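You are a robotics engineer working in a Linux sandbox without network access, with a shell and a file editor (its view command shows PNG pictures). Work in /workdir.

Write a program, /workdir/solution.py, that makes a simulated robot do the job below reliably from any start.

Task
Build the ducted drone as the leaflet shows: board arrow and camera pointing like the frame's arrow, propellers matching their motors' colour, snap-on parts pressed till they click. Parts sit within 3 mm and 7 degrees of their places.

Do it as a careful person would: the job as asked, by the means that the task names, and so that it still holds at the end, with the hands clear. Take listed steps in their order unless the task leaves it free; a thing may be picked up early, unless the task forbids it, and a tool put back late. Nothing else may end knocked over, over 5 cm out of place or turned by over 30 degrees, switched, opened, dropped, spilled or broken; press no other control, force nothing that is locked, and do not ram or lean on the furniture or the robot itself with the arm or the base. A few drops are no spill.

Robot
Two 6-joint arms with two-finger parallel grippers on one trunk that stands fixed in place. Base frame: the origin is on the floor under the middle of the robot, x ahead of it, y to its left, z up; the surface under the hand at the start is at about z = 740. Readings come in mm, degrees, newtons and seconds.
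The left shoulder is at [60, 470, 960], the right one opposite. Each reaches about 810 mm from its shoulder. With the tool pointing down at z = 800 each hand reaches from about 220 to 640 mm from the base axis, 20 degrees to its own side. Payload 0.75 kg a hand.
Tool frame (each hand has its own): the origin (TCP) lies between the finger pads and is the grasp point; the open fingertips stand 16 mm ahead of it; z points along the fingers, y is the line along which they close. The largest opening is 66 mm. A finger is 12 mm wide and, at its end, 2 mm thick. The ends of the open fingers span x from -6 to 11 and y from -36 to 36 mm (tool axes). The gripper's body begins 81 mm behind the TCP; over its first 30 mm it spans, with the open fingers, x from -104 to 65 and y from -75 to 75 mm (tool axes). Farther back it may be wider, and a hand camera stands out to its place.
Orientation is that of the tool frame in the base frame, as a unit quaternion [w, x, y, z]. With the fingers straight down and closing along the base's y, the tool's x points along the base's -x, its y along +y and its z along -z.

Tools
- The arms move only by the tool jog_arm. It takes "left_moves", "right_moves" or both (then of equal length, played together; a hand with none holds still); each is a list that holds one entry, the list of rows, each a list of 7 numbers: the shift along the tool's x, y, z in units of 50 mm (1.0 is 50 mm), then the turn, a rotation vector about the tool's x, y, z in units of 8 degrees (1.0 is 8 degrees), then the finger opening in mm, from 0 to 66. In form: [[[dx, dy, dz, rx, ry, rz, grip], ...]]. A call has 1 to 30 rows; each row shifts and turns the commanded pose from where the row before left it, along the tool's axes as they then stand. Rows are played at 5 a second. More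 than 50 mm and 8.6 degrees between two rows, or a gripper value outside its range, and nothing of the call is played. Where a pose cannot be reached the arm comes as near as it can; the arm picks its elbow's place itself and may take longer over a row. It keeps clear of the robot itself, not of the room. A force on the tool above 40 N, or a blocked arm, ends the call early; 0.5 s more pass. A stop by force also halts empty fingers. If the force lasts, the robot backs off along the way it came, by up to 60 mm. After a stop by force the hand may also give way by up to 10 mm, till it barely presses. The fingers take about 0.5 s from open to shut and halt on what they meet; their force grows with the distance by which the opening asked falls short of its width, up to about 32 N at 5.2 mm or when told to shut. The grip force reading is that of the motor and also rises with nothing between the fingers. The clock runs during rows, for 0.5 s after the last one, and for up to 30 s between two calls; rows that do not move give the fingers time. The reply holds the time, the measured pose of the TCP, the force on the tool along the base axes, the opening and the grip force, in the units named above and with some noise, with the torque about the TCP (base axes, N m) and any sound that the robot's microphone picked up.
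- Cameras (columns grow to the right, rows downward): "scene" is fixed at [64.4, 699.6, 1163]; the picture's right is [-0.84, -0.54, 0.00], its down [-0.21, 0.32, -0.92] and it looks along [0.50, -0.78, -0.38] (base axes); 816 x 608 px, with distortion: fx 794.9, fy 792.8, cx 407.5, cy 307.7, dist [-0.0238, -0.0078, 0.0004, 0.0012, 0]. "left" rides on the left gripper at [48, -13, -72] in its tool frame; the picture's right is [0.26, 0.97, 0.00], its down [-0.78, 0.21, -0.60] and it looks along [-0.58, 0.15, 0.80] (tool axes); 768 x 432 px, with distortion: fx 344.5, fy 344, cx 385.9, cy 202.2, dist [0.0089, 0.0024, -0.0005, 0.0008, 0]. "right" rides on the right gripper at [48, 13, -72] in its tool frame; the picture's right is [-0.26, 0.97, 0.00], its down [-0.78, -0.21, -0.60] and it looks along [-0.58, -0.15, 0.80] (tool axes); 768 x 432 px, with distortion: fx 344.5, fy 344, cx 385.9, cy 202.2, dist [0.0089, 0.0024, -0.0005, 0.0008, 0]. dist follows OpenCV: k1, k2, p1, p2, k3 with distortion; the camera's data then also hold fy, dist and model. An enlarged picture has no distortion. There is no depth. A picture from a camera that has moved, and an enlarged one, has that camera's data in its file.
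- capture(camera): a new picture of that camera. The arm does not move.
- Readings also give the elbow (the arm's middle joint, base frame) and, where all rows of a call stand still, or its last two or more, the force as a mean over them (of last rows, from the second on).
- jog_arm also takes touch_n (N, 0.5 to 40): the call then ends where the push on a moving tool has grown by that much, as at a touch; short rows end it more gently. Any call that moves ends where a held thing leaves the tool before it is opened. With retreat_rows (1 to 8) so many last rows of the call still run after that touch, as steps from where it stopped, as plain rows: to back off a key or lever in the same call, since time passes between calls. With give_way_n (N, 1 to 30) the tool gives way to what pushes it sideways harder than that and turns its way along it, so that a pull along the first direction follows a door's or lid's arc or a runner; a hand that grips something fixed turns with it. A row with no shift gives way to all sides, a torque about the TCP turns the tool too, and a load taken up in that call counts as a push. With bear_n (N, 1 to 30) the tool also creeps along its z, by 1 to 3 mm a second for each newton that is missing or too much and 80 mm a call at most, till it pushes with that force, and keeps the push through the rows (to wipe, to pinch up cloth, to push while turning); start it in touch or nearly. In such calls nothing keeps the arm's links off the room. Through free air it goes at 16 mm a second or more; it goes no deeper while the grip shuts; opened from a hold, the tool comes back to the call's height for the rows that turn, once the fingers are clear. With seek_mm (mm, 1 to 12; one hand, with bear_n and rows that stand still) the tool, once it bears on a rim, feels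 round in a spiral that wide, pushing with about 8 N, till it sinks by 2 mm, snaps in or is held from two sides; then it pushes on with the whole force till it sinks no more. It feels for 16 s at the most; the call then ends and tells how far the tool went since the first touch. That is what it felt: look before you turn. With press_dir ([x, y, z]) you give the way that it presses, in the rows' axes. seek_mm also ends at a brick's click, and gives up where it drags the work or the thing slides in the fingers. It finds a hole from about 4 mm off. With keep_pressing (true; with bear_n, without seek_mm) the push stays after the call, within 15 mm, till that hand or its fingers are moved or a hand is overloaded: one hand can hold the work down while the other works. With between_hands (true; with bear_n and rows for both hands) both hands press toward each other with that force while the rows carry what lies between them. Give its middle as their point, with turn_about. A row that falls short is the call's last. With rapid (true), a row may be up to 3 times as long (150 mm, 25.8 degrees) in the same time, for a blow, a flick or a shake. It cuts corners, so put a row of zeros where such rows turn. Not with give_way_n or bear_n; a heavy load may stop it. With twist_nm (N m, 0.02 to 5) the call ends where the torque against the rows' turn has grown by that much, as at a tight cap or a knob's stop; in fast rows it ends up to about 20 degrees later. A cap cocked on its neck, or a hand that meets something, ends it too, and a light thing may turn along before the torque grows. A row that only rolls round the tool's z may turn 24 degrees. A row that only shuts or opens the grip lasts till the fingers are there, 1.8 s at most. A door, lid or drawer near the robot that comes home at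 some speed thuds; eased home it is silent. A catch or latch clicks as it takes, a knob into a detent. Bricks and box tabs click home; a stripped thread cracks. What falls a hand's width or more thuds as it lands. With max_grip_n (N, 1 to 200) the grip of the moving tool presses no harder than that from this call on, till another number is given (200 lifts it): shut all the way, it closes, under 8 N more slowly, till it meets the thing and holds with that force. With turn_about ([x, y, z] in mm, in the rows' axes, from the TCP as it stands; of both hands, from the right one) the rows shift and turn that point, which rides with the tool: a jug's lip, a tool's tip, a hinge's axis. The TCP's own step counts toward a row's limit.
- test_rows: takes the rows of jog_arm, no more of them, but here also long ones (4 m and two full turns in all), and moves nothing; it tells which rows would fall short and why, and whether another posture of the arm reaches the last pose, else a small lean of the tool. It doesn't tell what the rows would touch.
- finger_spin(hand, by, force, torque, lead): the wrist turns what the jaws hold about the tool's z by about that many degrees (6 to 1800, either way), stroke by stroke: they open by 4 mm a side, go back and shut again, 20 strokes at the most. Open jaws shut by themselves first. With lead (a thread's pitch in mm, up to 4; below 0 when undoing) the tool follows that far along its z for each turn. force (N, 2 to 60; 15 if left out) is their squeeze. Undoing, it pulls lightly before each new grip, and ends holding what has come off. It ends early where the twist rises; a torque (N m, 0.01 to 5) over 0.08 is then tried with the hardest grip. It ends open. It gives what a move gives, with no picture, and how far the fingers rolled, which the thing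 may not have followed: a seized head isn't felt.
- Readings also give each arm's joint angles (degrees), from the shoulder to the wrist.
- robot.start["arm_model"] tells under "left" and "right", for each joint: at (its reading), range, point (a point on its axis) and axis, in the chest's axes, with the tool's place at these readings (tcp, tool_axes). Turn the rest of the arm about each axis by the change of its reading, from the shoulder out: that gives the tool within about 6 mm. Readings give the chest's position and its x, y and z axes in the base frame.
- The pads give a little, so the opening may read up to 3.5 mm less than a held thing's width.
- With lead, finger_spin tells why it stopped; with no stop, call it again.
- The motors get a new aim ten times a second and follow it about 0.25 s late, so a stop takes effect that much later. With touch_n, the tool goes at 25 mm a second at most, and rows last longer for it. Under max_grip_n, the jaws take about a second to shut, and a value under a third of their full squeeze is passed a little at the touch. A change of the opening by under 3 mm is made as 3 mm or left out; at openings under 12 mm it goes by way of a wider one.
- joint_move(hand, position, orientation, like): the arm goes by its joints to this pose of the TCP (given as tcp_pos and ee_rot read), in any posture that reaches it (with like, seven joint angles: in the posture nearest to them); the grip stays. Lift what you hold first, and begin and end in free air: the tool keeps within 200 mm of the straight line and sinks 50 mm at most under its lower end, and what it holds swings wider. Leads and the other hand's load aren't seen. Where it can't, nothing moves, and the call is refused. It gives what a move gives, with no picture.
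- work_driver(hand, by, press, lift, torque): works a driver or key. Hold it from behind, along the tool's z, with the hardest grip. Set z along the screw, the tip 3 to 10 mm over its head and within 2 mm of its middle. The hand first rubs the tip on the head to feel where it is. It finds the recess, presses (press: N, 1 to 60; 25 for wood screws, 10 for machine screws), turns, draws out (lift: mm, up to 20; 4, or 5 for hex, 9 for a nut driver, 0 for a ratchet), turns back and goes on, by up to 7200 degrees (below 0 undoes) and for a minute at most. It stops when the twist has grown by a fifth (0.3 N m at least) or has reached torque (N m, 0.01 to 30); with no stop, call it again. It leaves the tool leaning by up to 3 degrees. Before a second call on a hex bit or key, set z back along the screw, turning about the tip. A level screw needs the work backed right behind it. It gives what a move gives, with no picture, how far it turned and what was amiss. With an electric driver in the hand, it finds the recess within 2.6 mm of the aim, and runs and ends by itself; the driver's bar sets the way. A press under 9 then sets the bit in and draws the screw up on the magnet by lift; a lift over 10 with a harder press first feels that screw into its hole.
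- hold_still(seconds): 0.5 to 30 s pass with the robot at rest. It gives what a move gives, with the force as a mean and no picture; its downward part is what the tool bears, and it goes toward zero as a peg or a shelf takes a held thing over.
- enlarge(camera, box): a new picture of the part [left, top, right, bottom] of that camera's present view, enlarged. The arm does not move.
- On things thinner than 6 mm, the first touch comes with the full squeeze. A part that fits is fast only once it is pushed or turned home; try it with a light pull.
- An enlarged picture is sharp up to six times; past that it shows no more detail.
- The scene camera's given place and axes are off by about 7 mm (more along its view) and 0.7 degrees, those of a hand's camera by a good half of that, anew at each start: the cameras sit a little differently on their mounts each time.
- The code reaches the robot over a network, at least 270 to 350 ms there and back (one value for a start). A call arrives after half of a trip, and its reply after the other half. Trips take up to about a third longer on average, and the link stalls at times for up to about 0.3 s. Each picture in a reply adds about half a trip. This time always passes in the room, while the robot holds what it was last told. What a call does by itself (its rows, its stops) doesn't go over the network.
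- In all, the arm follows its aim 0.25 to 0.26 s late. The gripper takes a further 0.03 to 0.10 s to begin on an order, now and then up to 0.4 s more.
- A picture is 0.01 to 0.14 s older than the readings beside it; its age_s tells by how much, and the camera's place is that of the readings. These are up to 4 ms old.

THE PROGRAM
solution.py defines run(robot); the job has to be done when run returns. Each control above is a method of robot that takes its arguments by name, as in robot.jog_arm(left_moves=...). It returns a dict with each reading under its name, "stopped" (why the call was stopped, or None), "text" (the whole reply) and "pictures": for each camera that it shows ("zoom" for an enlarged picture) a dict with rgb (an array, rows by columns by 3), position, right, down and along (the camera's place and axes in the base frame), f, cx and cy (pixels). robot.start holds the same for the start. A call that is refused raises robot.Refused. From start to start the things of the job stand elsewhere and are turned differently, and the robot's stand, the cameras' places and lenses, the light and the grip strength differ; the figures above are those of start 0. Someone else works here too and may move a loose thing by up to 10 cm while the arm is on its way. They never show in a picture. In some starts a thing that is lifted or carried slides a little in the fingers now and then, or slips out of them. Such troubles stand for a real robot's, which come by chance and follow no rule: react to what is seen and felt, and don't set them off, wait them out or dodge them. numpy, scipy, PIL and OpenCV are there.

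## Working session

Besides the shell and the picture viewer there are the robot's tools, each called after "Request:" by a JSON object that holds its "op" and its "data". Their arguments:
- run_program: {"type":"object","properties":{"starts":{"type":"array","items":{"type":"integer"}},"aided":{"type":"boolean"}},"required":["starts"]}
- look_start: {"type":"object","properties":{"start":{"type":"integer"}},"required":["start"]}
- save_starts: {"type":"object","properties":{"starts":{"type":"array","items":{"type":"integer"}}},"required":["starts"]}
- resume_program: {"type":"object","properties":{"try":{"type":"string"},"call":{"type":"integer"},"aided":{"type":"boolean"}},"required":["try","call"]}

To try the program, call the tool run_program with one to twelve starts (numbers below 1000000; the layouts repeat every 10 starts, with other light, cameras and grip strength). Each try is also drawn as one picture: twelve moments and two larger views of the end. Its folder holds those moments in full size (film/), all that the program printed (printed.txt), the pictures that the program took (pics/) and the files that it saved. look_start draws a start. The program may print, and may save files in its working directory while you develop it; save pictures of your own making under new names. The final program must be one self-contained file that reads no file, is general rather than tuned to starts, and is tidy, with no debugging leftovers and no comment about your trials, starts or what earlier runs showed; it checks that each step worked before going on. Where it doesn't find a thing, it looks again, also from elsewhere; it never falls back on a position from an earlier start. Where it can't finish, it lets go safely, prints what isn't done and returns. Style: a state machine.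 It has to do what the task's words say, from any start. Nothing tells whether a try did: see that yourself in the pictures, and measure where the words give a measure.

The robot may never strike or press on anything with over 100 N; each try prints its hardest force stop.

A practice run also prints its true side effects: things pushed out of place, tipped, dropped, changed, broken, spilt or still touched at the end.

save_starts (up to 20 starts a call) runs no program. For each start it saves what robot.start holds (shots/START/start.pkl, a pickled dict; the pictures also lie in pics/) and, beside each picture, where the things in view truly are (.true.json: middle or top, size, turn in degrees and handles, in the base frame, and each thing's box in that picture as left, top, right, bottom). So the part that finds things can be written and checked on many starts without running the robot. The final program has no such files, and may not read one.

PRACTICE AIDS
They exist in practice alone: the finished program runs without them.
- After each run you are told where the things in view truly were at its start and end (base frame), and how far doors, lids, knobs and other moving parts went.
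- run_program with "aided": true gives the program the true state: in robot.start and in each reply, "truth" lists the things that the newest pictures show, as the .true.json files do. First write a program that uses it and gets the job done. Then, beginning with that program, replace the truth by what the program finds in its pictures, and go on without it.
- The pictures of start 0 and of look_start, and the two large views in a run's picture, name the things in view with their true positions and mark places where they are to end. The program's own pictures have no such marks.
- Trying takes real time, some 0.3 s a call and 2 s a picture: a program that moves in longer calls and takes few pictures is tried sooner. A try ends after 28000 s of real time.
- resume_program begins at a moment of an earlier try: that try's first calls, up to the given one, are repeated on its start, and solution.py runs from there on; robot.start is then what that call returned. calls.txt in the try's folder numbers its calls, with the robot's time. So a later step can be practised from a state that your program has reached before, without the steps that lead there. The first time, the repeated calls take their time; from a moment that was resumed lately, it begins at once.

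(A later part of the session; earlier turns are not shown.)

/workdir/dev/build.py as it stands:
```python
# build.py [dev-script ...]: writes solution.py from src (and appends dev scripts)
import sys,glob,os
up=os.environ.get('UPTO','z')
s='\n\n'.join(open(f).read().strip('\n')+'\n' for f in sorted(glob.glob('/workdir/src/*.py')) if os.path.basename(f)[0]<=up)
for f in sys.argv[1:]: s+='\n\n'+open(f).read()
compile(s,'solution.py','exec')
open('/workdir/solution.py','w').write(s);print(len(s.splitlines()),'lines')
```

View /tmp/a.png

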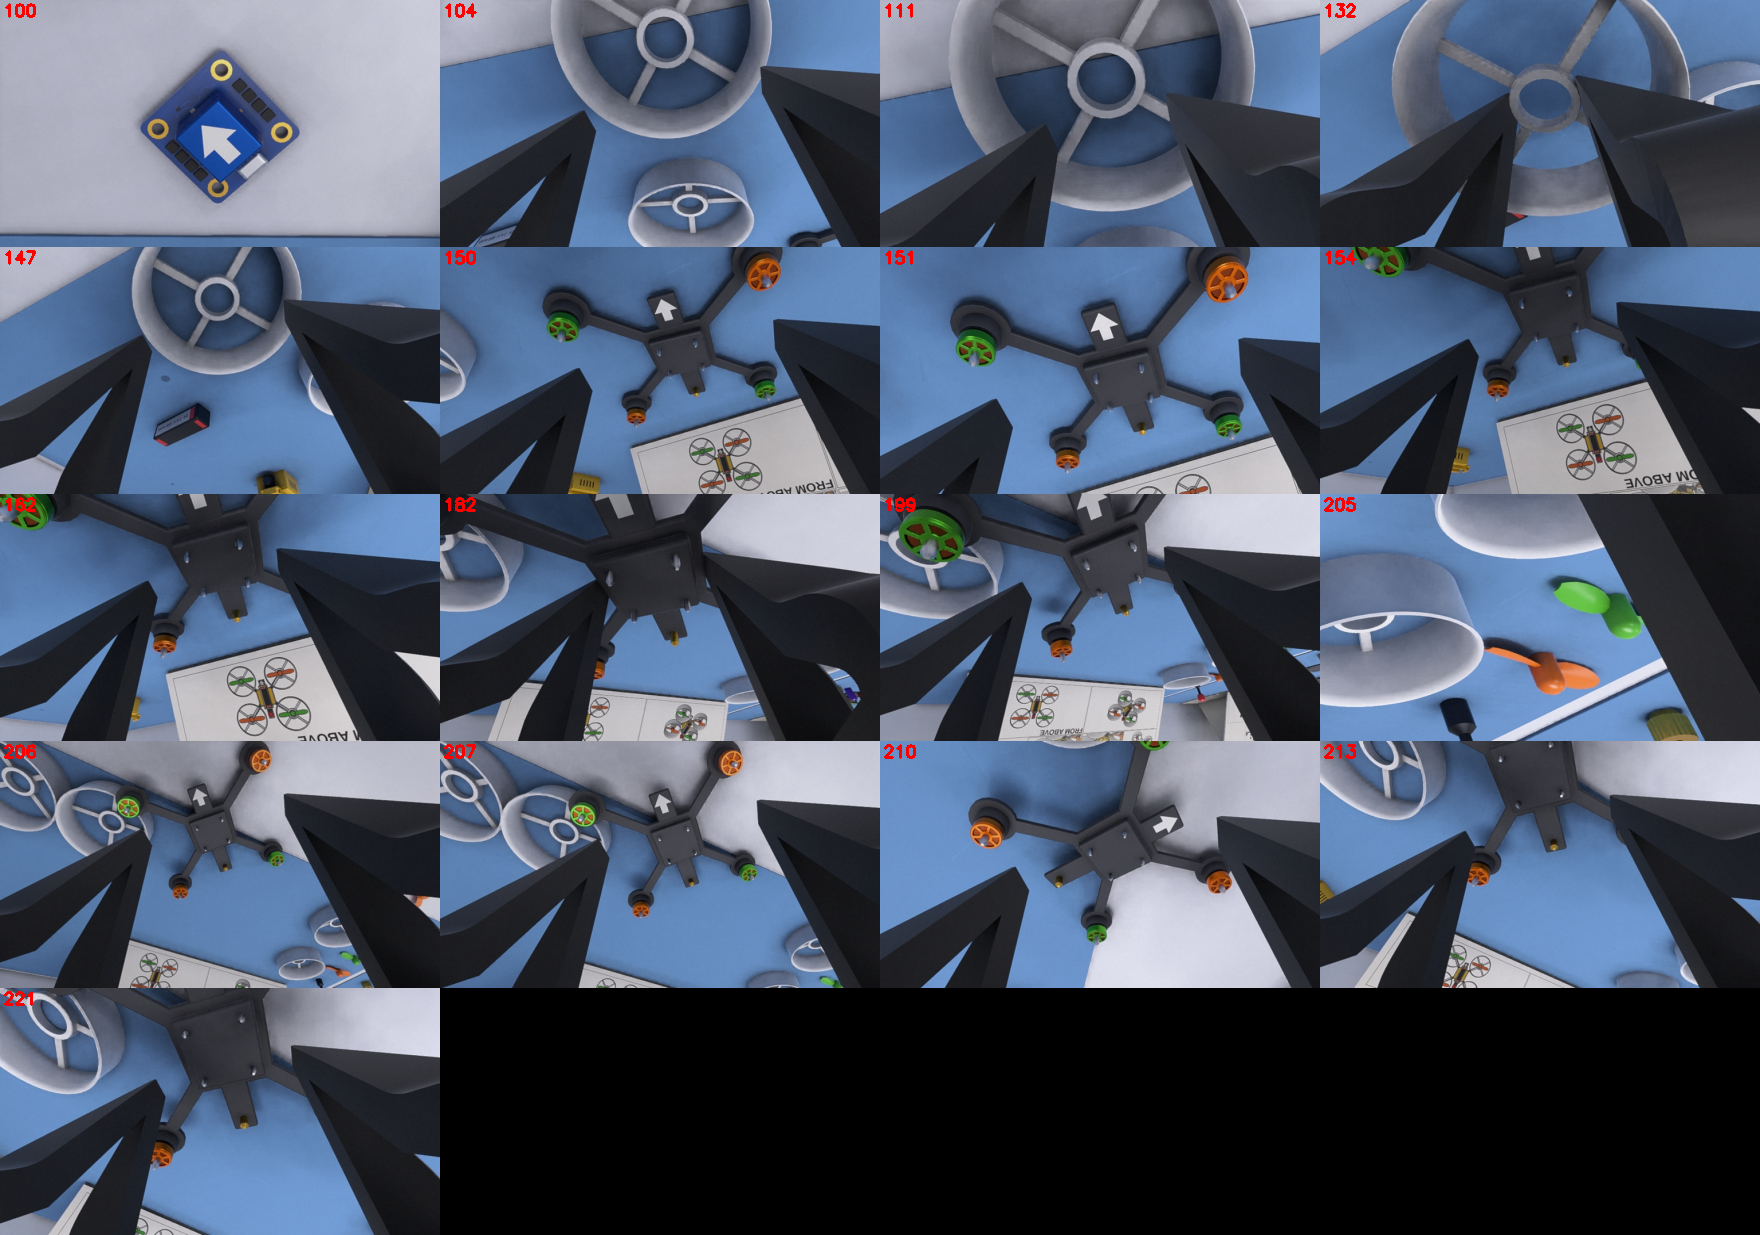

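```bash
cd /workdir; sed -n 120,200p dev/x_log.py; python3 dev/build.py dev/x_log.py
```

```text
                    s.r.jog_arm(**{key:[rows[-30:]]});o=dict(s.r.jog_arm(**{key:[[[0]*7]*3]}));_LOG['calls']+=2;o['stopped']='INJECTED: the held thing left the tool'
                    print(f"  !c{_LOG['calls']} drop",_JOB.errand.part.kind.name,_JOB.errand.part.place().round());return o
            o=getattr(s.r,n)(**k);_LOG['calls']+=1
            if o.get('truth'): _LOG['truth']={(t['name'],tuple(t['centre'])):t for t in o['truth']}
            if n!='enlarge':
                ex=[l for l in o['text'].split('\n') if l.strip() and not l.strip().startswith(('t:','left_','right_','chest','stops so far','right joints','left joints'))]
                if ex or o['stopped']: print(f"  !c{_LOG['calls']}",o['stopped'],ex)
                _LOG['moves'].append((_LOG['calls'],n,k,{a:b for a,b in o.items() if a not in('pictures','truth','text')}))
            return o
        return f
def _wrap(name):
    g=getattr(Job,name)
    def f(s):
        e=s.errand;x='';_LOG['state']=name
        if time.process_time()>globals().get('CPU',700) or _LOG['calls']>globals().get('CALLS',2600): raise RuntimeError('Error: dev limit')
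        if name=='grasp':
            _LOG['drop']=None
            if _RNG.random()<DROPS.get(e.part.kind.name.split()[-1],0) and _LOG.setdefault('drops',[]).count(e.part.kind.name.split()[-1])<(3 if e.part.kind.count>1 else 2):
                goal=(s.frame.pose()@e.seat.place if e.seat else e.spot)[:3,3];d=norm((goal-e.part.place())[:2])
                _LOG['drop']=_RNG.uniform(25,d+150+110*bool(e.seat));_LOG['drops'].append(e.part.kind.name.split()[-1])
        if name=='approach':
            t=e.part.pose()@e.grip.tool;r,l=e.hand.attitude(t)
            x=f"{e.hand.side} {e.part.kind.name} at {e.part.place()[:2]} roll {r/DEG:.0f} lean {norm(l)/DEG:.0f} cost {e.grip.cost:.1f} q {(e.hand.solve(t)/DEG).round()} -> {'seat' if e.seat else (e.spot[:2,3],round(lean_of(e.spot)/DEG))}"+(f" TUMBLED {lean_of(e.part.pose())/DEG:.0f} w {e.grip.width} slack {Room(s.bench,e.part).slack(e.hand,t,e.grip):.1f}" if not e.part.standing else '')
        if name=='choose' and not _LOG.get('shown'):
            _LOG['shown']=1;print([(p.kind.name[:6],*p.place()[:2].round().tolist(),round(yaw_of(p.pose())/DEG+90)) for p in s.bench.parts])
        if name in('choose','align','press','check','inspect','recover'): _save(s,f"state_{_LOG['calls']}.pkl")
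        print(f"{name.upper()} c{_LOG['calls']} t={s.right.reply['t']} cpu={time.process_time():.0f} {x}");return g(s)
    f.__name__=name;setattr(Job,name,f)
for _n in 'calibrate survey choose approach grasp carry set_down align press check finish recover inspect confirm orient put_away give_up abandon'.split():
    if hasattr(Job,_n): _wrap(_n)
def run(robot):
    global _JOB,_RNG
    _RNG=np.random.default_rng(int(abs(robot.start.get('right_tcp_pos',[0])[0]*10+[*robot.start['pictures'].values(),dict(position=[0])][0]['position'][0]*100)))
    so=sys.stdout;sys.stdout=open('log.txt','w',buffering=1)
    try:
        if 'RESUME' in globals():
            _JOB=_load(RESUME[0],_R(robot));_LOG['calls']=int(RESUME[0].split('_')[-1][:-4]);_JOB.run(getattr(_JOB,RESUME[1]))
        else: _JOB=Job(_R(robot));_JOB.run()
    except Exception: traceback.print_exc(file=sys.stdout)
    for h in (_JOB.left,_JOB.right): print(h.side,_JOB.bench.belief[h,'joints']/DEG)
    sys.stdout.close();sys.stdout=so
    pickle.dump(dict(items=_LOG['items'],moves=_LOG['moves']),open('log.pkl','wb'))
    L=open('log.txt').read().split('\n');print('\n'.join(l[:160] for l in L if 'Setback' in l and 'INJ' not in l or 'is built' in l or 'No grip' in l or 'Not found' in l or 'Error' in l or 'Refused' in l or 'ot done' in l)[-700:])
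2450 lines
```

Request:
{"op": "run_program", "data": {"starts": [108,109], "aided": true}}

```text
start 108: the program ran to its end; ended at 3928 s after 2611 calls; force stops 1, the hardest at 40 N; side effects: duct frame is still touched; picture: runs/030_start108/film.png
truly, at the start (base frame, mm): ducted drone frame middle [539.0, -114.0, 756.0], turned -54.0 degrees; flight board middle [550.0, -440.0, 746.0], turned -94.0 degrees; propeller duct middle [501.0, 55.0, 753.0], turned -80.0 degrees; propeller duct middle [469.0, -291.0, 753.0], turned -85.0 degrees; propeller duct middle [629.0, -292.0, 753.0], turned -104.0 degrees; propeller duct middle [637.0, 71.0, 753.0], turned -101.0 degrees; push-on propeller middle [395.0, 112.0, 748.0], turned -84.0 degrees; push-on propeller middle [443.0, 215.0, 748.0], turned -103.0 degrees; push-on propeller middle [672.0, 192.0, 748.0], turned -103.0 degrees; push-on propeller middle [527.0, 164.0, 748.0], turned -99.0 degrees; camera canopy middle [685.0, -413.0, 754.0], turned -99.0 degrees; clip-in battery middle [546.0, -369.0, 749.0], turned 1.0 degrees; video antenna middle [601.0, 145.0, 762.0], turned -78.0 degrees; thumb nut middle [450.0, 337.0, 746.0], turned -90.0 degrees; thumb nut middle [508.0, 337.0, 746.0], turned -90.0 degrees; spacer middle [450.0, 387.0, 752.0], turned -90.0 degrees
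truly, at the end (base frame, mm): ducted drone frame middle [372.0, -184.0, 756.0], turned -48.0 degrees; flight board middle [371.0, -184.0, 759.0], turned -48.0 degrees; propeller duct middle [501.0, 55.0, 753.0], turned -80.0 degrees; propeller duct middle [469.0, -291.0, 753.0], turned -85.0 degrees; propeller duct middle [629.0, -292.0, 753.0], turned -104.0 degrees; propeller duct middle [637.0, 71.0, 753.0], turned -101.0 degrees; push-on propeller middle [395.0, 112.0, 748.0], turned -84.0 degrees; push-on propeller middle [443.0, 215.0, 748.0], turned -103.0 degrees; push-on propeller middle [672.0, 192.0, 748.0], turned -103.0 degrees; push-on propeller middle [527.0, 164.0, 748.0], turned -99.0 degrees; camera canopy middle [685.0, -413.0, 754.0], turned -99.0 degrees; video antenna middle [601.0, 145.0, 762.0], turned -78.0 degrees; spacer middle [450.0, 387.0, 752.0], turned -90.0 degrees; thumb nut middle [450.0, 337.0, 746.0], turned -90.0 degrees; top plate middle [480.0, 475.0, 748.0], turned -95.0 degrees; spacer middle [508.0, 387.0, 752.0], turned -90.0 degrees
Setback: the arm was stopped: stopped in row 2 (right hand): the force on the tool passed its limit at 40 N (the readings are from after the stop); the commande
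    if time.process_time()>globals().get('CPU',700) or _LOG['calls']>globals().get('CALLS',2600): raise RuntimeError('Error: dev limit')
RuntimeError: Error: dev limit

start 109: the program ran to its end; ended at 2080 s after 1349 calls; force stops 0; side effects: none; picture: runs/030_start109/film.png
truly, at the start (base frame, mm): ducted drone frame middle [568.0, -104.0, 756.0], turned -106.0 degrees; flight board middle [365.0, -378.0, 746.0], turned -47.0 degrees; propeller duct middle [471.0, 88.0, 753.0], turned -68.0 degrees; propeller duct middle [407.0, -259.0, 753.0], turned -86.0 degrees; propeller duct middle [528.0, -268.0, 753.0], turned -51.0 degrees; propeller duct middle [602.0, 115.0, 753.0], turned -91.0 degrees; push-on propeller middle [368.0, 140.0, 748.0], turned -123.0 degrees; push-on propeller middle [549.0, 214.0, 748.0], turned -94.0 degrees; push-on propeller middle [605.0, 228.0, 748.0], turned -94.0 degrees; push-on propeller middle [466.0, 208.0, 748.0], turned -112.0 degrees; camera canopy middle [720.0, -379.0, 754.0], turned -77.0 degrees; clip-in battery middle [543.0, -429.0, 749.0], turned 13.0 degrees; video antenna middle [663.0, 228.0, 762.0], turned -118.0 degrees; thumb nut middle [450.0, 337.0, 746.0], turned -90.0 degrees
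truly, at the end (base frame, mm): ducted drone frame middle [413.0, -163.0, 756.0], turned -49.0 degrees; propeller duct middle [492.0, -172.0, 760.0], turned -139.0 degrees; propeller duct middle [334.0, -154.0, 760.0], turned -49.0 degrees; propeller duct middle [410.0, -242.0, 760.0], turned -48.0 degrees; propeller duct middle [416.0, -84.0, 760.0], turned -49.0 degrees; push-on propeller middle [334.0, -154.0, 772.0], turned 131.0 degrees; push-on propeller middle [416.0, -84.0, 772.0], turned 131.0 degrees; push-on propeller middle [492.0, -172.0, 772.0], turned 131.0 degrees; push-on propeller middle [410.0, -242.0, 772.0], turned 132.0 degrees; camera canopy middle [413.0, -163.0, 762.0], turned -49.0 degrees; clip-in battery middle [413.0, -163.0, 780.0], turned 131.0 degrees; video antenna middle [450.0, -131.0, 770.0], turned -171.0 degrees; spacer middle [450.0, 387.0, 752.0], turned -90.0 degrees; thumb nut middle [450.0, 337.0, 746.0], turned -90.0 degrees; top plate middle [480.0, 475.0, 748.0], turned -95.0 degrees; spacer middle [508.0, 387.0, 752.0], turned -90.0 degrees
Setback: the arm was stopped: stopped in row 13 (right hand): the held thing left the tool; the commanded pose is now the measured one
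Setback: the flight board was lost from sight
The drone is built.
```

```bash
cd /workdir; grep -n "APPROACH\|^\[\|Setback\|seated" runs/030_start108/log.txt | cut -c1-260 | head -30; echo; grep -n "APPROACH\|^\[\|Setback" runs/030_start109/log.txt | cut -c1-420 | head -14; echo; grep -n -B12 -A6 "Setback" runs/030_start108/log.txt | cut -c1-260 | head -50
```

```text
47:[('duct', 467.0, -291.0, 95), ('batter', 545.0, -368.0, 181), ('flight', 548.0, -440.0, 266), ('duct', 625.0, -291.0, 166), ('canopy', 685.0, -411.0, 261), ('frame', 535.0, -113.0, -54), ('duct', 498.0, 55.0, 100), ('duct', 634.0, 70.0, 169), ('antenn', 598
53:APPROACH c62 t=82.9 cpu=27 right frame at [ 536.09 -114.35] roll 1 lean 8 cost 0.0 q [37. 59. 51. -0. 61.  1.] -> (array([ 370., -185.]), 0)
67:APPROACH c104 t=148.3 cpu=30 right frame at [ 369.73 -185.43] roll -0 lean 0 cost 0.0 q [ 43.  34. 102.  -0.  44.  -0.] -> (array([ 370., -185.]), 0)
81:APPROACH c145 t=209.3 cpu=32 right frame at [ 370.08 -185.74] roll -1 lean 0 cost 0.0 q [ 43.  34. 102.  -0.  44.  -0.] -> (array([ 370., -185.]), 0)
95:APPROACH c187 t=272.0 cpu=35 right frame at [ 370.02 -184.76] roll -0 lean 0 cost 0.0 q [ 43.  34. 102.  -0.  44.  -0.] -> (array([ 370., -185.]), 0)
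109:APPROACH c228 t=333.4 cpu=37 right frame at [ 368.84 -185.95] roll -0 lean 0 cost 0.0 q [ 43.  34. 103.  -0.  43.  -0.] -> (array([ 370., -185.]), 0)
123:APPROACH c270 t=396.3 cpu=40 right frame at [ 369.62 -184.82] roll 0 lean 0 cost 0.0 q [ 43.  34. 102.  -0.  44.   0.] -> (array([ 370., -185.]), 0)
137:APPROACH c311 t=457.8 cpu=43 right frame at [ 369.14 -185.25] roll 0 lean 0 cost 0.0 q [ 43.  34. 102.  -0.  44.   0.] -> (array([ 370., -185.]), 0)
151:APPROACH c354 t=521.2 cpu=46 right frame at [ 369.23 -185.07] roll 0 lean 0 cost 0.0 q [ 43.  34. 102.  -0.  44.   0.] -> (array([ 370., -185.]), 0)
165:APPROACH c397 t=585.3 cpu=49 right frame at [ 370.07 -184.86] roll 0 lean 0 cost 0.0 q [ 43.  34. 102.  -0.  44.   0.] -> (array([ 370., -185.]), 0)
179:APPROACH c438 t=647.7 cpu=52 right frame at [ 369.96 -184.6 ] roll 0 lean 0 cost 0.0 q [ 43.  34. 102.  -0.  44.   0.] -> (array([ 370., -185.]), 0)
193:APPROACH c482 t=712.7 cpu=54 right frame at [ 369.04 -185.67] roll -0 lean 0 cost 0.0 q [ 43.  34. 102.  -0.  44.  -0.] -> (array([ 370., -185.]), 0)
211:APPROACH c530 t=785.2 cpu=58 right flight board at [ 549.03 -440.35] roll 7 lean 0 cost 0.0 q [ 3. 44. 82.  0. 54.  7.] -> seat
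232:   seated flight board False [ 0.51 -0.29  0.19]
234:APPROACH c589 t=868.3 cpu=59 right frame at [ 370.2  -184.61] roll 0 lean 0 cost 0.0 q [ 43.  34. 102.  -0.  44.   0.] -> (array([ 370., -185.]), 0)
248:APPROACH c631 t=930.0 cpu=62 right frame at [ 370.14 -185.42] roll 0 lean 0 cost 0.0 q [ 43.  34. 102.  -0.  44.   0.] -> (array([ 370., -185.]), 0)
262:APPROACH c674 t=994.7 cpu=66 right frame at [ 369.7  -184.73] roll -0 lean 0 cost 0.0 q [ 43.  34. 102.   0.  44.  -0.] -> (array([ 370., -185.]), 0)
276:APPROACH c719 t=1062.5 cpu=70 right frame at [ 369.37 -185.  ] roll 0 lean 0 cost 0.0 q [ 43.  34. 102.   0.  44.   0.] -> (array([ 370., -185.]), 0)
290:APPROACH c763 t=1128.4 cpu=73 right frame at [ 369.19 -185.33] roll -0 lean 0 cost 0.0 q [ 43.  34. 102.  -0.  43.  -0.] -> (array([ 370., -185.]), 0)
304:APPROACH c807 t=1194.5 cpu=78 right frame at [ 369.64 -184.99] roll -0 lean 0 cost 0.0 q [ 43.  34. 102.   0.  44.  -0.] -> (array([ 370., -185.]), 0)
318:APPROACH c851 t=1261.3 cpu=82 right frame at [ 369.32 -185.58] roll -0 lean 0 cost 0.0 q [ 43.  34. 102.   0.  43.  -0.] -> (array([ 370., -185.]), 0)
332:APPROACH c894 t=1326.8 cpu=85 right frame at [ 369.16 -185.85] roll -0 lean 0 cost 0.0 q [ 43.  34. 103.  -0.  43.  -0.] -> (array([ 370., -185.]), 0)
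346:APPROACH c938 t=1393.7 cpu=89 right frame at [ 369.05 -185.73] roll -0 lean 0 cost 0.0 q [ 43.  34. 103.  -0.  43.  -0.] -> (array([ 370., -185.]), 0)
360:APPROACH c982 t=1460.2 cpu=93 right frame at [ 369.42 -185.41] roll -0 lean 0 cost 0.0 q [ 43.  34. 102.  -0.  43.  -0.] -> (array([ 370., -185.]), 0)
374:APPROACH c1026 t=1526.8 cpu=97 right frame at [ 369.52 -185.84] roll 0 lean 0 cost 0.0 q [ 43.  34. 102.  -0.  43.   0.] -> (array([ 370., -185.]), 0)
388:APPROACH c1070 t=1593.7 cpu=101 right frame at [ 369.36 -185.25] roll 0 lean 0 cost 0.0 q [ 43.  34. 102.  -0.  43.   0.] -> (array([ 370., -185.]), 0)
402:APPROACH c1115 t=1661.5 cpu=105 right frame at [ 370.23 -185.1 ] roll -0 lean 0 cost 0.0 q [ 43.  34. 102.  -0.  44.  -0.] -> (array([ 370., -185.]), 0)
416:APPROACH c1160 t=1729.4 cpu=109 right frame at [ 369.17 -185.42] roll -0 lean 0 cost 0.0 q [ 43.  34. 102.  -0.  43.  -0.] -> (array([ 370., -185.]), 0)
430:APPROACH c1202 t=1793.8 cpu=113 right frame at [ 369.47 -185.95] roll 0 lean 0 cost 0.0 q [ 43.  34. 102.   0.  43.   0.] -> (array([ 370., -185.]), 0)
444:APPROACH c1246 t=1860.6 cpu=117 right frame at [ 370.02 -185.5 ] roll -0 lean 0 cost 0.0 q [ 43.  34. 102.   0.  44.  -0.] -> (array([ 370., -185.]), 0)

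61:[('duct', 404.0, -264.0, 94), ('duct', 525.0, -273.0, 129), ('batter', 539.0, -435.0, 193), ('canopy', 718.0, -386.0, -78), ('frame', 566.0, -110.0, 254), ('duct', 598.0, 110.0, 89), ('orange', 600.0, 224.0, 87), ('duct', 467.0, 82.0, 113), ('green ', 461.0, 203.0, 248), ('green ', 544.0, 209.0, 266), ('orange', 366.0, 134.0, 237), ('antenn', 662.0, 223.0, 90), ('flight', 361.0, -383.0, -47)]
63:APPROACH c78 t=103.1 cpu=32 right duct at [ 403.59 -263.98] roll 27 lean 0 cost 0.0 q [ 31.  31. 108.  -0.  41.  27.] -> (array([ 440., -350.]), 0)
82:APPROACH c131 t=187.8 cpu=35 right frame at [ 566.37 -108.11] roll 52 lean 15 cost 0.0 q [ 39.  68.  35. -13.  69.  60.] -> (array([ 400., -175.]), 0)
91:Setback: the arm was stopped: stopped in row 13 (right hand): the held thing left the tool; the commanded pose is now the measured one
111:APPROACH c172 t=290.5 cpu=118 right flight board at [ 361.05 -382.62] roll -27 lean 0 cost 0.0 q [ 16.  21. 128.   0.  31. -27.] -> seat
117:Setback: the flight board was lost from sight
121:APPROACH c184 t=310.8 cpu=118 right flight board at [ 361.23 -382.23] roll -27 lean 0 cost 0.0 q [ 16.  21. 128.   0.  31. -27.] -> seat
131:APPROACH c193 t=323.8 cpu=120 right flight board at [ 304.34 -328.04] roll -10 lean 0 cost 0.0 q [ 30.  18. 135.  -0.  27.  -9.] -> seat
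158:APPROACH c252 t=406.6 cpu=122 right canopy at [ 716.18 -383.77] roll -5 lean 22 cost 0.0 q [ 7. 65. 40.  3. 53. -7.] -> (array([ 560., -520.]), 0)
172:APPROACH c296 t=473.3 cpu=124 right canopy at [ 558.91 -520.74] roll -5 lean 0 cost 0.0 q [-6. 45. 78.  0. 57. -5.] -> seat
199:APPROACH c357 t=569.7 cpu=135 right duct at [ 525.47 -272.79] roll -16 lean 0 cost 0.0 q [ 23.  47.  77.   0.  57. -16.] -> seat
224:APPROACH c423 t=661.5 cpu=136 right duct at [ 439.23 -351.  ] roll 26 lean 0 cost 0.0 q [ 17.  31. 108.  -0.  41.  26.] -> seat
248:APPROACH c486 t=750.3 cpu=139 left duct at [467.53  82.94] roll 24 lean 0 cost 0.0 q [-44.  58.  53.   0.  68.  24.] -> (array([320.,   0.]), 0)
262:APPROACH c530 t=754.9 cpu=141 right duct at [318.76   2.09] roll -33 lean 0 cost 0.0 q [ 61.  53.  65.  -0.  63. -33.] -> seat

655-  [216 c1916 r frame table ok 0.65/0.66/0.21/0.15] n=2210 span=45 step [-0.24 -0.2  -0.2 ] [ 0.13 -0.1  -0.17] sd [0.08 0.06 0.16] m=1
656-SURVEY c1916 t=2876.1 cpu=182 
657-CHOOSE c1916 t=2876.1 cpu=182 
658-APPROACH c1916 t=2876.1 cpu=182 right frame at [ 369.36 -185.56] roll 0 lean 0 cost 0.0 q [ 43.  34. 102.   0.  43.   0.] -> (array([ 370., -185.]), 0)
659-  [217 c1920 r frame table ok 0.76/0.76/0.20/0.19] n=1385 span=16.690707871213597 step [-0.17 -0.24  0.01] [0.11 0.01 0.11] sd [0.1  0.08 0.27] m=0
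660-GRASP c1920 t=2885.4 cpu=183 
661-   glide to 26.0 c1921: 37.0(-1.7,-0.5) 35.6(-1.3,-0.4) 33.9(-1.2,-0.3) 32.0(-1.1,-0.2) 29.6(0.5,-0.9) 28.4(0.4,-0.6) 26.2(0.6,-0.3) ang [-0.51  0.39  0.05]
662-  [218 c1928 r frame table ok 0.71] n=1746 span=0.0 step [0.09 0.05 0.02] [ 0.14 -0.04  0.01] sd [0.09 0.07 0.22] m=1
663-   glide to 12.0 c1928: 26.0(0.8,-0.4) 23.1(1.0,0.0) 20.8(0.2,0.2) 18.6(0.0,0.3) 17.1(-0.9,-0.1) 15.6(-0.1,0.0) 13.7(-0.2,0.1) 12.1(0.2,0.3) ang [-0.41  0.27  0.05]
664-   glide to 0.0 c1935: 12.1(0.2,0.3) 10.0(0.1,0.5) 8.7(0.0,-0.8) 6.3(-0.2,-0.7) 4.5(-0.0,-0.6) 2.4(0.3,-0.5) -0.3(0.4,-0.0) ang [-0.26  0.21  0.05]
665-CARRY c1942 t=2915.2 cpu=183 
666-  !c1943 stopped in row 2 (right hand): the force on the tool passed its limit at 40 N (the readings are from after the stop); the commanded pose is now the measured one ['stopped in row 2 (right hand): the force on the tool passed its limit at 40 N (the r
667:Setback: the arm was stopped: stopped in row 2 (right hand): the force on the tool passed its limit at 40 N (the readings are from after the stop); the commanded pose is now the measured one
668-RECOVER c1943 t=2916.5 cpu=183 
669-  [219 c1944 r frame hand ok 0.58] n=2143 span=0.0 step [0.38 0.17 1.4 ] [-0.75  0.31  0.01] sd [0.09 0.04 0.15] m=2 held [-0.45 -0.13 -1.29  0.35  0.72 -0.01]
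670-CARRY c1945 t=2918.9 cpu=183 
671-  [220 c1949 r frame hand ok 0.58] n=2146 span=0.0 step [-0.01 -0.01  0.08] [-0.   -0.03 -0.02] sd [0.08 0.05 0.14] m=0 held [-0.44 -0.13 -1.34  0.37  0.71  0.  ]
672-SET_DOWN c1949 t=2924.7 cpu=184 
673-   glide to -0.3 c1950: 13.8(-0.5,-0.9) 12.4(1.0,-0.0) 10.3(0.3,-0.5) 8.4(-0.2,-0.1) 6.0(0.1,-0.2) 4.3(0.1,-0.0) 2.3(-0.3,0.2) 0.5(0.0,-0.0) -0.8(0.5,0.4) ang [ 0.18 -0.29 -0.02]
```

```bash
cd /workdir; sed -n 1,110p runs/030_start109/log.txt | cut -c1-200
```

```text
CALIBRATE c0 t=0.0 cpu=1 
  CAL left True ['0.8/0.9/93', '0.2/0.3/86'] [ 0.53 -0.27 -6.2  -0.12 -0.22  0.09]
  CAL right True ['0.9/0.9/82', '0.1/0.2/92', '0.1/0.1/90'] [-3.99  2.33  4.31  0.18 -0.47 -0.12]
SURVEY c10 t=15.2 cpu=3 
  [1 c13 r duct table ok 0.59/0.39/0.59/0.29] n=1225 span=10 step [-2.57 -2.7   6.52] [ 2.8  -0.86  4.04] sd [0.13 0.25 0.45] m=4
  [2 c14 r antenna table FAIL 0.08/0.08] n=241 span=10 step [ 3.96 -1.27 -0.92] [ 0.11 -0.03  0.35] sd [1.32 0.19 1.67] m=0
  [3 c15 r antenna table FAIL 0.08/0.10] n=241 span=10 step [-2.35  1.71  0.65] [-0.04 -0.24  1.46] sd [1.12 0.36 1.36] m=0
  [4 c16 r duct table ok 0.50/0.52/0.52/0.52/0.50/0.51/0.51/0.52/0.50/0.52/0.57/0.79/0.78/0.59] n=413 span=10 step [-1.88  0.03 -0.26] [ 0.28  0.29 -5.05] sd [0.49 0.22 0.53] m=1
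  [5 c17 r battery table ok 0.03/0.83/0.37/0.16] n=595 span=10 step [ 1.23 -0.43 -1.37] [0.03 0.37 6.27] sd [0.28 0.1  0.33] m=2
  [6 c18 r flight board table FAIL 0.05/0.06/0.08/0.06] n=549 span=10 step [-0.87  0.43 -1.25] [0.   0.03 3.65] sd [1.91 0.12 1.28] m=0
  [7 c19 r canopy table ok 0.16/0.37/0.67/0.63/0.50/0.64/0.67/0.07/0.11/0.68/0.14/0.69/0.68/0.24] n=810 span=10 step [ 0.05  0.72 -0.21] [ 0.04 -0.13 -1.78] sd [0.67 0.07 0.38] m=0
SURVEY c19 t=19.2 cpu=7 
  [8 c22 r green propeller table FAIL 0.10/0.12/0.13/0.12] n=261 span=10 step [ 0.6   0.94 -0.34] [-0.01 -0.02  1.06] sd [0.76 0.7  1.12] m=0
  [9 c23 r antenna table FAIL 0.12/0.11] n=284 span=10 step [-0.18  1.12 -0.34] [ 0.07 -0.09 -0.31] sd [0.61 0.54 0.72] m=0
  [10 c24 r frame table ok 0.10/0.58/0.67/0.67] n=2139 span=10 step [-2.74 -1.52  2.  ] [0.05 0.05 3.87] sd [0.39 0.28 0.4 ] m=2
  [11 c25 r duct table FAIL 0.07/0.07/0.07/0.07] n=1096 span=10 step [ 0.43 -0.72 -1.68] [0.02 0.08 1.04] sd [0.72 0.49 0.56] m=1
  [12 c26 r orange propeller table FAIL 0.01/0.04/0.05/0.01] n=128 span=10 step [-7.83  3.54  0.48] [ 0.   -0.05  0.97] sd [1.52 0.62 1.38] m=0
  [13 c27 r duct table FAIL 0.04/0.05/0.04/0.05] n=1097 span=10 step [-5.   -0.73  0.14] [ 0.01  0.01 -1.46] sd [0.83 0.51 0.63] m=0
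  [14 c28 r duct table FAIL 0.07/0.09/0.09/0.10] n=1221 span=10 step [ 9.95 -0.52  0.27] [0.02 0.01 6.03] sd [0.78 0.19 0.52] m=1
  [15 c29 r green propeller table FAIL 0.01/0.01/0.04/0.01] n=119 span=10 step [-5.77  4.9  -0.18] [-0.    0.02  2.89] sd [1.93 1.44 1.53] m=0
  [16 c30 r duct table FAIL 0.13/0.14/0.14/0.13] n=1149 span=10 step [ 2.12 -2.   -0.97] [-0.    0.04  4.  ] sd [0.72 0.37 0.43] m=0
  [17 c31 r duct table FAIL 0.16/0.15/0.11/0.13/0.11/0.13/0.12/0.16/0.15/0.15/0.15/0.13/0.14/0.13] n=948 span=10 step [-3.79  0.08  1.06] [  0.11   0.02 -13.59] sd [0.86 0.45 0.51] m=2
  [18 c32 r antenna table FAIL 0.14/0.18/0.13/0.14/0.15/0.16/0.14/0.14/0.17/0.17/0.16/0.18] n=192 span=10 step [1.28 3.2  0.57] [-0.09 -0.01 -6.29] sd [1.78 0.66 0.92] m=1
SURVEY c32 t=29.6 cpu=15 
  [19 c34 r duct table ok 0.25/0.72/0.73/0.73/0.73/0.73/0.67/0.56/0.60/0.72/0.56/0.73/0.67/0.61] n=1248 span=30.503633934878078 step [ 5.79 -0.07  2.  ] [-0.06 -0.09 -0.13] sd [0.28 0.21 0.36] m=1
  [20 c36 r duct table FAIL 0.03/0.04/0.04/0.04] n=1171 span=10 step [-0.75 -0.14  0.44] [ 0.   -0.05  1.98] sd [0.86 0.27 0.66] m=0
  [21 c37 r duct table FAIL 0.04/0.04/0.05/0.04] n=1117 span=10 step [-1.82  1.76 -0.47] [-0.    0.04 -0.8 ] sd [0.95 0.22 0.71] m=0
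  [22 c38 r duct table ok 0.71/0.71/0.61/0.68] n=1172 span=10 step [-1.95 -0.4   1.8 ] [ 0.05 -0.06 -1.04] sd [0.28 0.32 0.25] m=1
  [23 c39 r orange propeller table ok 0.73/0.39/0.73/0.37] n=146 span=10 step [-0.82 -0.45  0.23] [ 0.07 -0.12 -3.8 ] sd [0.94 1.45 0.85] m=0
SURVEY c39 t=46.5 cpu=19 
  [24 c42 l duct table FAIL 0.00] n=0 span=45 step [0. 0. 0.] [0. 0. 0.] sd [30.15 26.96 15.26] m=0
  [25 c43 l duct table ok 0.13/0.61/0.70/0.67] n=245 span=45 step [ 3.21 13.97 -5.99] [ 1.25 -0.95 -0.73] sd [0.88 1.48 0.97] m=1
  [26 c44 l battery table FAIL 0.00] n=0 span=45 step [0. 0. 0.] [0. 0. 0.] sd [28.39 24.51  3.33] m=0
  [27 c45 l canopy table ok 0.19/0.78/0.77/0.76/0.17/0.18/0.20/0.56/0.76/0.18/0.17/0.78/0.77/0.77] n=675 span=45 step [ 4.72  4.51 -0.2 ] [-0.01 -0.42  0.19] sd [0.96 1.28 0.58] m=1
  [28 c46 l frame table ok 0.69/0.69/0.20/0.16] n=2025 span=33.71768061725792 step [-1.27  1.78 -0.65] [ 0.19 -0.26  0.35] sd [0.36 0.4  0.42] m=1
  [29 c47 l duct table ok 0.72/0.73/0.69/0.64] n=274 span=32.164334009249245 step [-4.7   1.19  0.5 ] [ 0.23 -0.16  0.59] sd [1.05 0.25 1.04] m=1
  [30 c48 l orange propeller table ok 0.82/0.82/0.82/0.82] n=295 span=33.76375967019659 step [-4.97  0.03  0.79] [-0.01  0.01  0.52] sd [0.59 0.27 0.58] m=0
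  [31 c50 l duct table ok 0.58/0.81/0.62/0.61] n=1690 span=10 step [-0.26  0.3  -0.26] [-0.02 -0.26  0.11] sd [0.13 0.06 0.26] m=1
  [32 c51 l green propeller table ok 0.13/0.83/0.83/0.13] n=376 span=10 step [-0.54  0.33  0.08] [ 0.07  0.02 -7.6 ] sd [0.18 0.15 0.41] m=1
  [33 c52 l green propeller table ok 0.79/0.79/0.79/0.18] n=428 span=10 step [-0.18  0.22  0.26] [-0.03  0.12 10.13] sd [0.3  0.15 0.39] m=1
SURVEY c52 t=56.3 cpu=24 
  [34 c55 l orange propeller table ok 0.07/0.66/0.66/0.12] n=459 span=10 step [-1.03  0.2  -0.44] [ 0.03  0.11 -5.22] sd [0.03 0.14 0.31] m=1
  [35 c56 l antenna table FAIL 0.09/0.11] n=325 span=10 step [-4.88 -3.36 -0.49] [-0.05 -0.02  6.24] sd [0.78 0.81 0.94] m=1
  [36 c57 l antenna table ok 0.92/0.92] n=217 span=10 step [ 8.13 -0.93 -3.49] [ 0.05 -0.35  0.45] sd [0.69 0.06 0.52] m=5
  [37 c58 l flight board table FAIL 0.04/0.03/0.04/0.04] n=501 span=10 step [ 1.63 10.22 -0.1 ] [0.01 0.   1.58] sd [1.59 0.12 1.24] m=0
  [38 c59 l flight board table FAIL 0.08/0.11/0.07/0.09] n=530 span=10 step [5.88 2.27 0.19] [ 0.03 -0.03 -6.68] sd [1.05 1.03 1.16] m=1
  [39 c60 l flight board table FAIL 0.11/0.17/0.12/0.16/0.15/0.18/0.13/0.10/0.09/0.14/0.19/0.11/0.11/0.10] n=501 span=10 step [-2.15  2.86  1.06] [-0.02  0.    8.72] sd [1.04 0.87 0.91] m=1
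SURVEY c60 t=56.3 cpu=26 
  [40 c63 l flight board table FAIL 0.04/0.14/0.14/0.12] n=236 span=10 step [-0.86  2.39 -0.18] [-0.01  0.    0.89] sd [0.47 1.19 1.66] m=0
SURVEY c63 t=56.3 cpu=26 
SURVEY c65 t=56.3 cpu=27 
  [41 c68 r canopy table ok 0.12/0.80/0.79/0.29] n=48 span=37.57929444758199 step [ 0.72 -5.23 -0.44] [-0.04  0.03 -0.46] sd [2.   0.79 1.99] m=0
  [42 c69 r frame table ok 0.67/0.67/0.21/0.21] n=1092 span=29.13528254074985 step [ 0.7  -3.26  0.6 ] [-0.09 -0.02 -0.15] sd [0.11 0.3  0.43] m=0
SURVEY c70 t=93.4 cpu=28 
SURVEY c72 t=98.9 cpu=29 
  [43 c74 r duct table ok 0.70/0.70/0.71/0.70] n=393 span=45 step [0.77 1.55 0.24] [0.2  0.06 9.93] sd [0.63 0.33 0.98] m=1
  [44 c75 r duct table ok 0.54/0.54/0.54/0.54/0.54/0.54/0.54/0.52/0.54/0.54/0.54/0.70/0.58/0.66] n=1260 span=29.815249264983798 step [-0.86 -0.75  0.01] [-0.04  0.01  0.04] sd [0.37 0.17 0.35] m=0
  [45 c76 r battery table ok 0.88/0.88/0.87/0.88] n=385 span=45 step [ 2.85 -0.34 -3.01] [-0.    0.11 10.08] sd [0.55 0.15 0.52] m=2
  [46 c78 r flight board table ok 0.05/0.72/0.53/0.55] n=1059 span=10 step [-0.08 -0.1   0.09] [ 0.06  0.06 -1.96] sd [0.12 0.03 0.37] m=0
SURVEY c78 t=103.1 cpu=31 
[('duct', 404.0, -264.0, 94), ('duct', 525.0, -273.0, 129), ('batter', 539.0, -435.0, 193), ('canopy', 718.0, -386.0, -78), ('frame', 566.0, -110.0, 254), ('duct', 598.0, 110.0, 89), ('orange', 600.0,
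CHOOSE c78 t=103.1 cpu=32 
APPROACH c78 t=103.1 cpu=32 right duct at [ 403.59 -263.98] roll 27 lean 0 cost 0.0 q [ 31.  31. 108.  -0.  41.  27.] -> (array([ 440., -350.]), 0)
  [47 c81 r duct table ok 0.81/0.81/0.61/0.59] n=1205 span=20.91634131069268 step [0.32 0.52 0.66] [-0.06  0.11  0.08] sd [0.06 0.05 0.12] m=1
GRASP c81 t=114.8 cpu=32 
   glide to 26.0 c82: 33.6(-0.2,-0.4) 31.5(-0.4,-0.6) 29.7(-0.1,-0.1) 27.9(-0.3,-0.0) 25.8(-0.6,0.5) ang [-0.04  0.06 -0.06]
  [48 c87 r duct table ok 0.77] n=1392 span=0.0 step [-0.15  0.4   0.2 ] [-0.01  0.07  0.09] sd [0.04 0.03 0.08] m=4
   glide to 12.0 c87: 25.5(0.0,-4.5) 23.9(-0.0,-4.4) 22.0(-0.1,-4.1) 19.9(-0.4,-3.9) 18.0(-0.4,-3.8) 15.9(0.8,-3.0) 13.2(0.9,-2.8) 11.8(0.4,-2.8) ang [-0.04 -0.06 -0.09]
   glide to 12.0 c95: 27.4(-0.7,1.8) 26.5(-0.9,0.6) 24.7(0.1,-0.1) 23.1(-0.2,-0.1) 20.9(0.5,0.2) 18.9(0.2,-0.4) 16.4(0.2,-0.4) 14.3(0.2,-0.2) 11.9(0.0,0.1) ang [-0.04 -0.08 -0.21]
   glide to 0.0 c103: 11.9(0.0,0.1) 10.0(0.4,0.3) 8.6(0.2,0.3) 7.0(-0.3,0.3) 5.1(-0.5,-0.1) 2.7(0.2,-0.1) 0.8(0.1,-0.5) -0.6(0.1,-0.7) ang [-0.23 -0.01 -0.28]
CARRY c111 t=156.2 cpu=32 
  [49 c115 r duct hand ok 0.65] n=1135 span=0.0 step [ 0.62 -0.07  1.43] [-0.19  0.16 -0.29] sd [0.04 0.04 0.07] m=1 held [-0.7   0.01 -1.22  0.21  0.13  0.29]
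SET_DOWN c115 t=163.2 cpu=33 
   glide to -0.3 c116: 15.0(-0.8,0.1) 13.4(0.0,0.4) 11.5(-0.1,0.1) 9.2(0.0,-0.3) 7.1(0.2,-0.3) 5.1(0.2,-0.5) 3.2(-0.0,0.5) 1.1(0.1,0.6) -1.0(0.6,0.4) ang [-0.14 -0.21 -0.36]
  [50 c128 r duct table ok 0.86/0.86/0.59/0.77] n=1028 span=45 step [-0.58 -0.11  0.42] [-0.    0.05 -0.05] sd [0.07 0.06 0.13] m=0
SURVEY c128 t=182.1 cpu=34 
CHOOSE c128 t=182.1 cpu=34 
ORIENT c128 t=182.1 cpu=34 
  [51 c130 r frame table ok 0.71/0.71/0.16/0.15] n=2216 span=20.384334737767233 step [-1.06  1.26  0.24] [0.15 0.02 0.05] sd [0.16 0.11 0.19] m=0
   votes frame ['0.00/0', '6.86/0', '0.88/0', '6.81/0'] True
CHOOSE c131 t=187.8 cpu=35 
APPROACH c131 t=187.8 cpu=35 right frame at [ 566.37 -108.11] roll 52 lean 15 cost 0.0 q [ 39.  68.  35. -13.  69.  60.] -> (array([ 400., -175.]), 0)
  [52 c134 r frame table ok 0.73/0.73/0.18/0.18] n=1582 span=17.660127235971306 step [-0.13 -0.14  0.17] [0.12 0.08 0.01] sd [0.08 0.08 0.15] m=0
GRASP c134 t=195.2 cpu=36 
   glide to 26.0 c135: 34.1(-0.6,-0.7) 34.0(-0.7,-0.6) 30.3(1.0,0.2) 29.2(0.5,-0.0) 26.4(0.2,-0.1) ang [ 0.27 -0.03 -0.28]
  [53 c140 r frame table ok 0.72] n=1474 span=0.0 step [-0.02  0.05  0.36] [0.09 0.07 0.01] sd [0.07 0.08 0.13] m=1
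   glide to 12.0 c140: 26.2(0.5,-0.1) 24.8(-0.6,0.2) 22.4(-0.5,-0.1) 21.0(0.1,0.1) 17.6(0.2,0.2) 16.2(0.9,-0.2) 13.6(-0.6,-0.2) 12.3(-0.4,-0.2) ang [ 0.24  0.07 -0.41]
   glide to 0.0 c147: 12.3(-0.4,-0.2) 9.8(0.6,-0.3) 8.3(0.2,0.1) 5.8(-0.5,0.3) 4.2(-0.6,0.0) 4.2(-1.3,0.0) 2.3(0.0,0.2) -1.4(1.6,0.1) ang [ 0.46 -0.1  -0.4 ]
CARRY c155 t=224.1 cpu=36 
  !c157 stopped in row 13 (right hand): the held thing left the tool; the commanded pose is now the measured one ['stopped in row 13 (right hand): the held thing left the tool; the commanded pose is n
Setback: the arm was stopped: stopped in row 13 (right hand): the held thing left the tool; the commanded pose is now the measured one
RECOVER c157 t=229.5 cpu=36 
SURVEY c159 t=233.4 cpu=36 
  [54 c162 r orange propeller table ok 0.25/0.24/0.78/0.77/0.78/0.26/0.23/0.04/0.21/0.78/0.78/0.78/0.78/0.78] n=187 span=29.720536883180657 step [ 5.02 -0.99  1.09] [-0.02 -0.12 -0.48] sd [1.13 1.66 0
  HUNT [55 c164 suspect frame 0.68/0 0.68/0 0.68/0 0.68/0 0.68/0] at [ 406. -169.  758.] lean 0 | truth [408.0, -165.0, 756.0] tilt 0 cpu 74
CONFIRM c164 t=236.9 cpu=111 
  [56 c166 r frame table ok 0.66] n=2155 span=0.0 step [0.01 0.03 0.05] [-0.05 -0.    0.01] sd [0.07 0.14 0.26] m=0
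  HUNT [57 c166 confirm frame 0.63/0 0.63/0 0.52/0 0.51/0 0.51/0] at [ 406. -169.  757.] lean 0 | truth [408.0, -165.0, 756.0] tilt 0 cpu 5
  areas ['0.01/0', '0.56/0', '0.00/0', '0.56/0', '0.56/0']
  HUNT -> at [ 406. -168.  757.] lean 0 | truth [408.0, -165.0, 756.0] tilt 0
SURVEY c166 t=273.5 cpu=116 
CHOOSE c166 t=273.5 cpu=116 
ORIENT c166 t=273.5 cpu=116 
  [58 c168 r frame table ok 0.65/0.65/0.15/0.14] n=2310 span=17.800527355652587 step [-0.84  0.5   0.18] [0.04 0.11 0.03] sd [0.15 0.1  0.18] m=0
   votes frame ['0.00/0', '5.53/0', '0.57/0', '5.50/0'] True
CHOOSE c169 t=284.3 cpu=117 
ORIENT c169 t=284.3 cpu=117 
  [59 c171 r flight board table ok 0.63/0.63/0.63/0.63] n=726 span=17.332491300437766 step [-0.5   0.23 -0.41] [-0.07  0.12 10.02] sd [0.09 0.09 0.26] m=2
   votes flight board ['0.00/0', '0.08/0', '0.08/0', '0.12/0'] True
CHOOSE c172 t=290.5 cpu=118 
```

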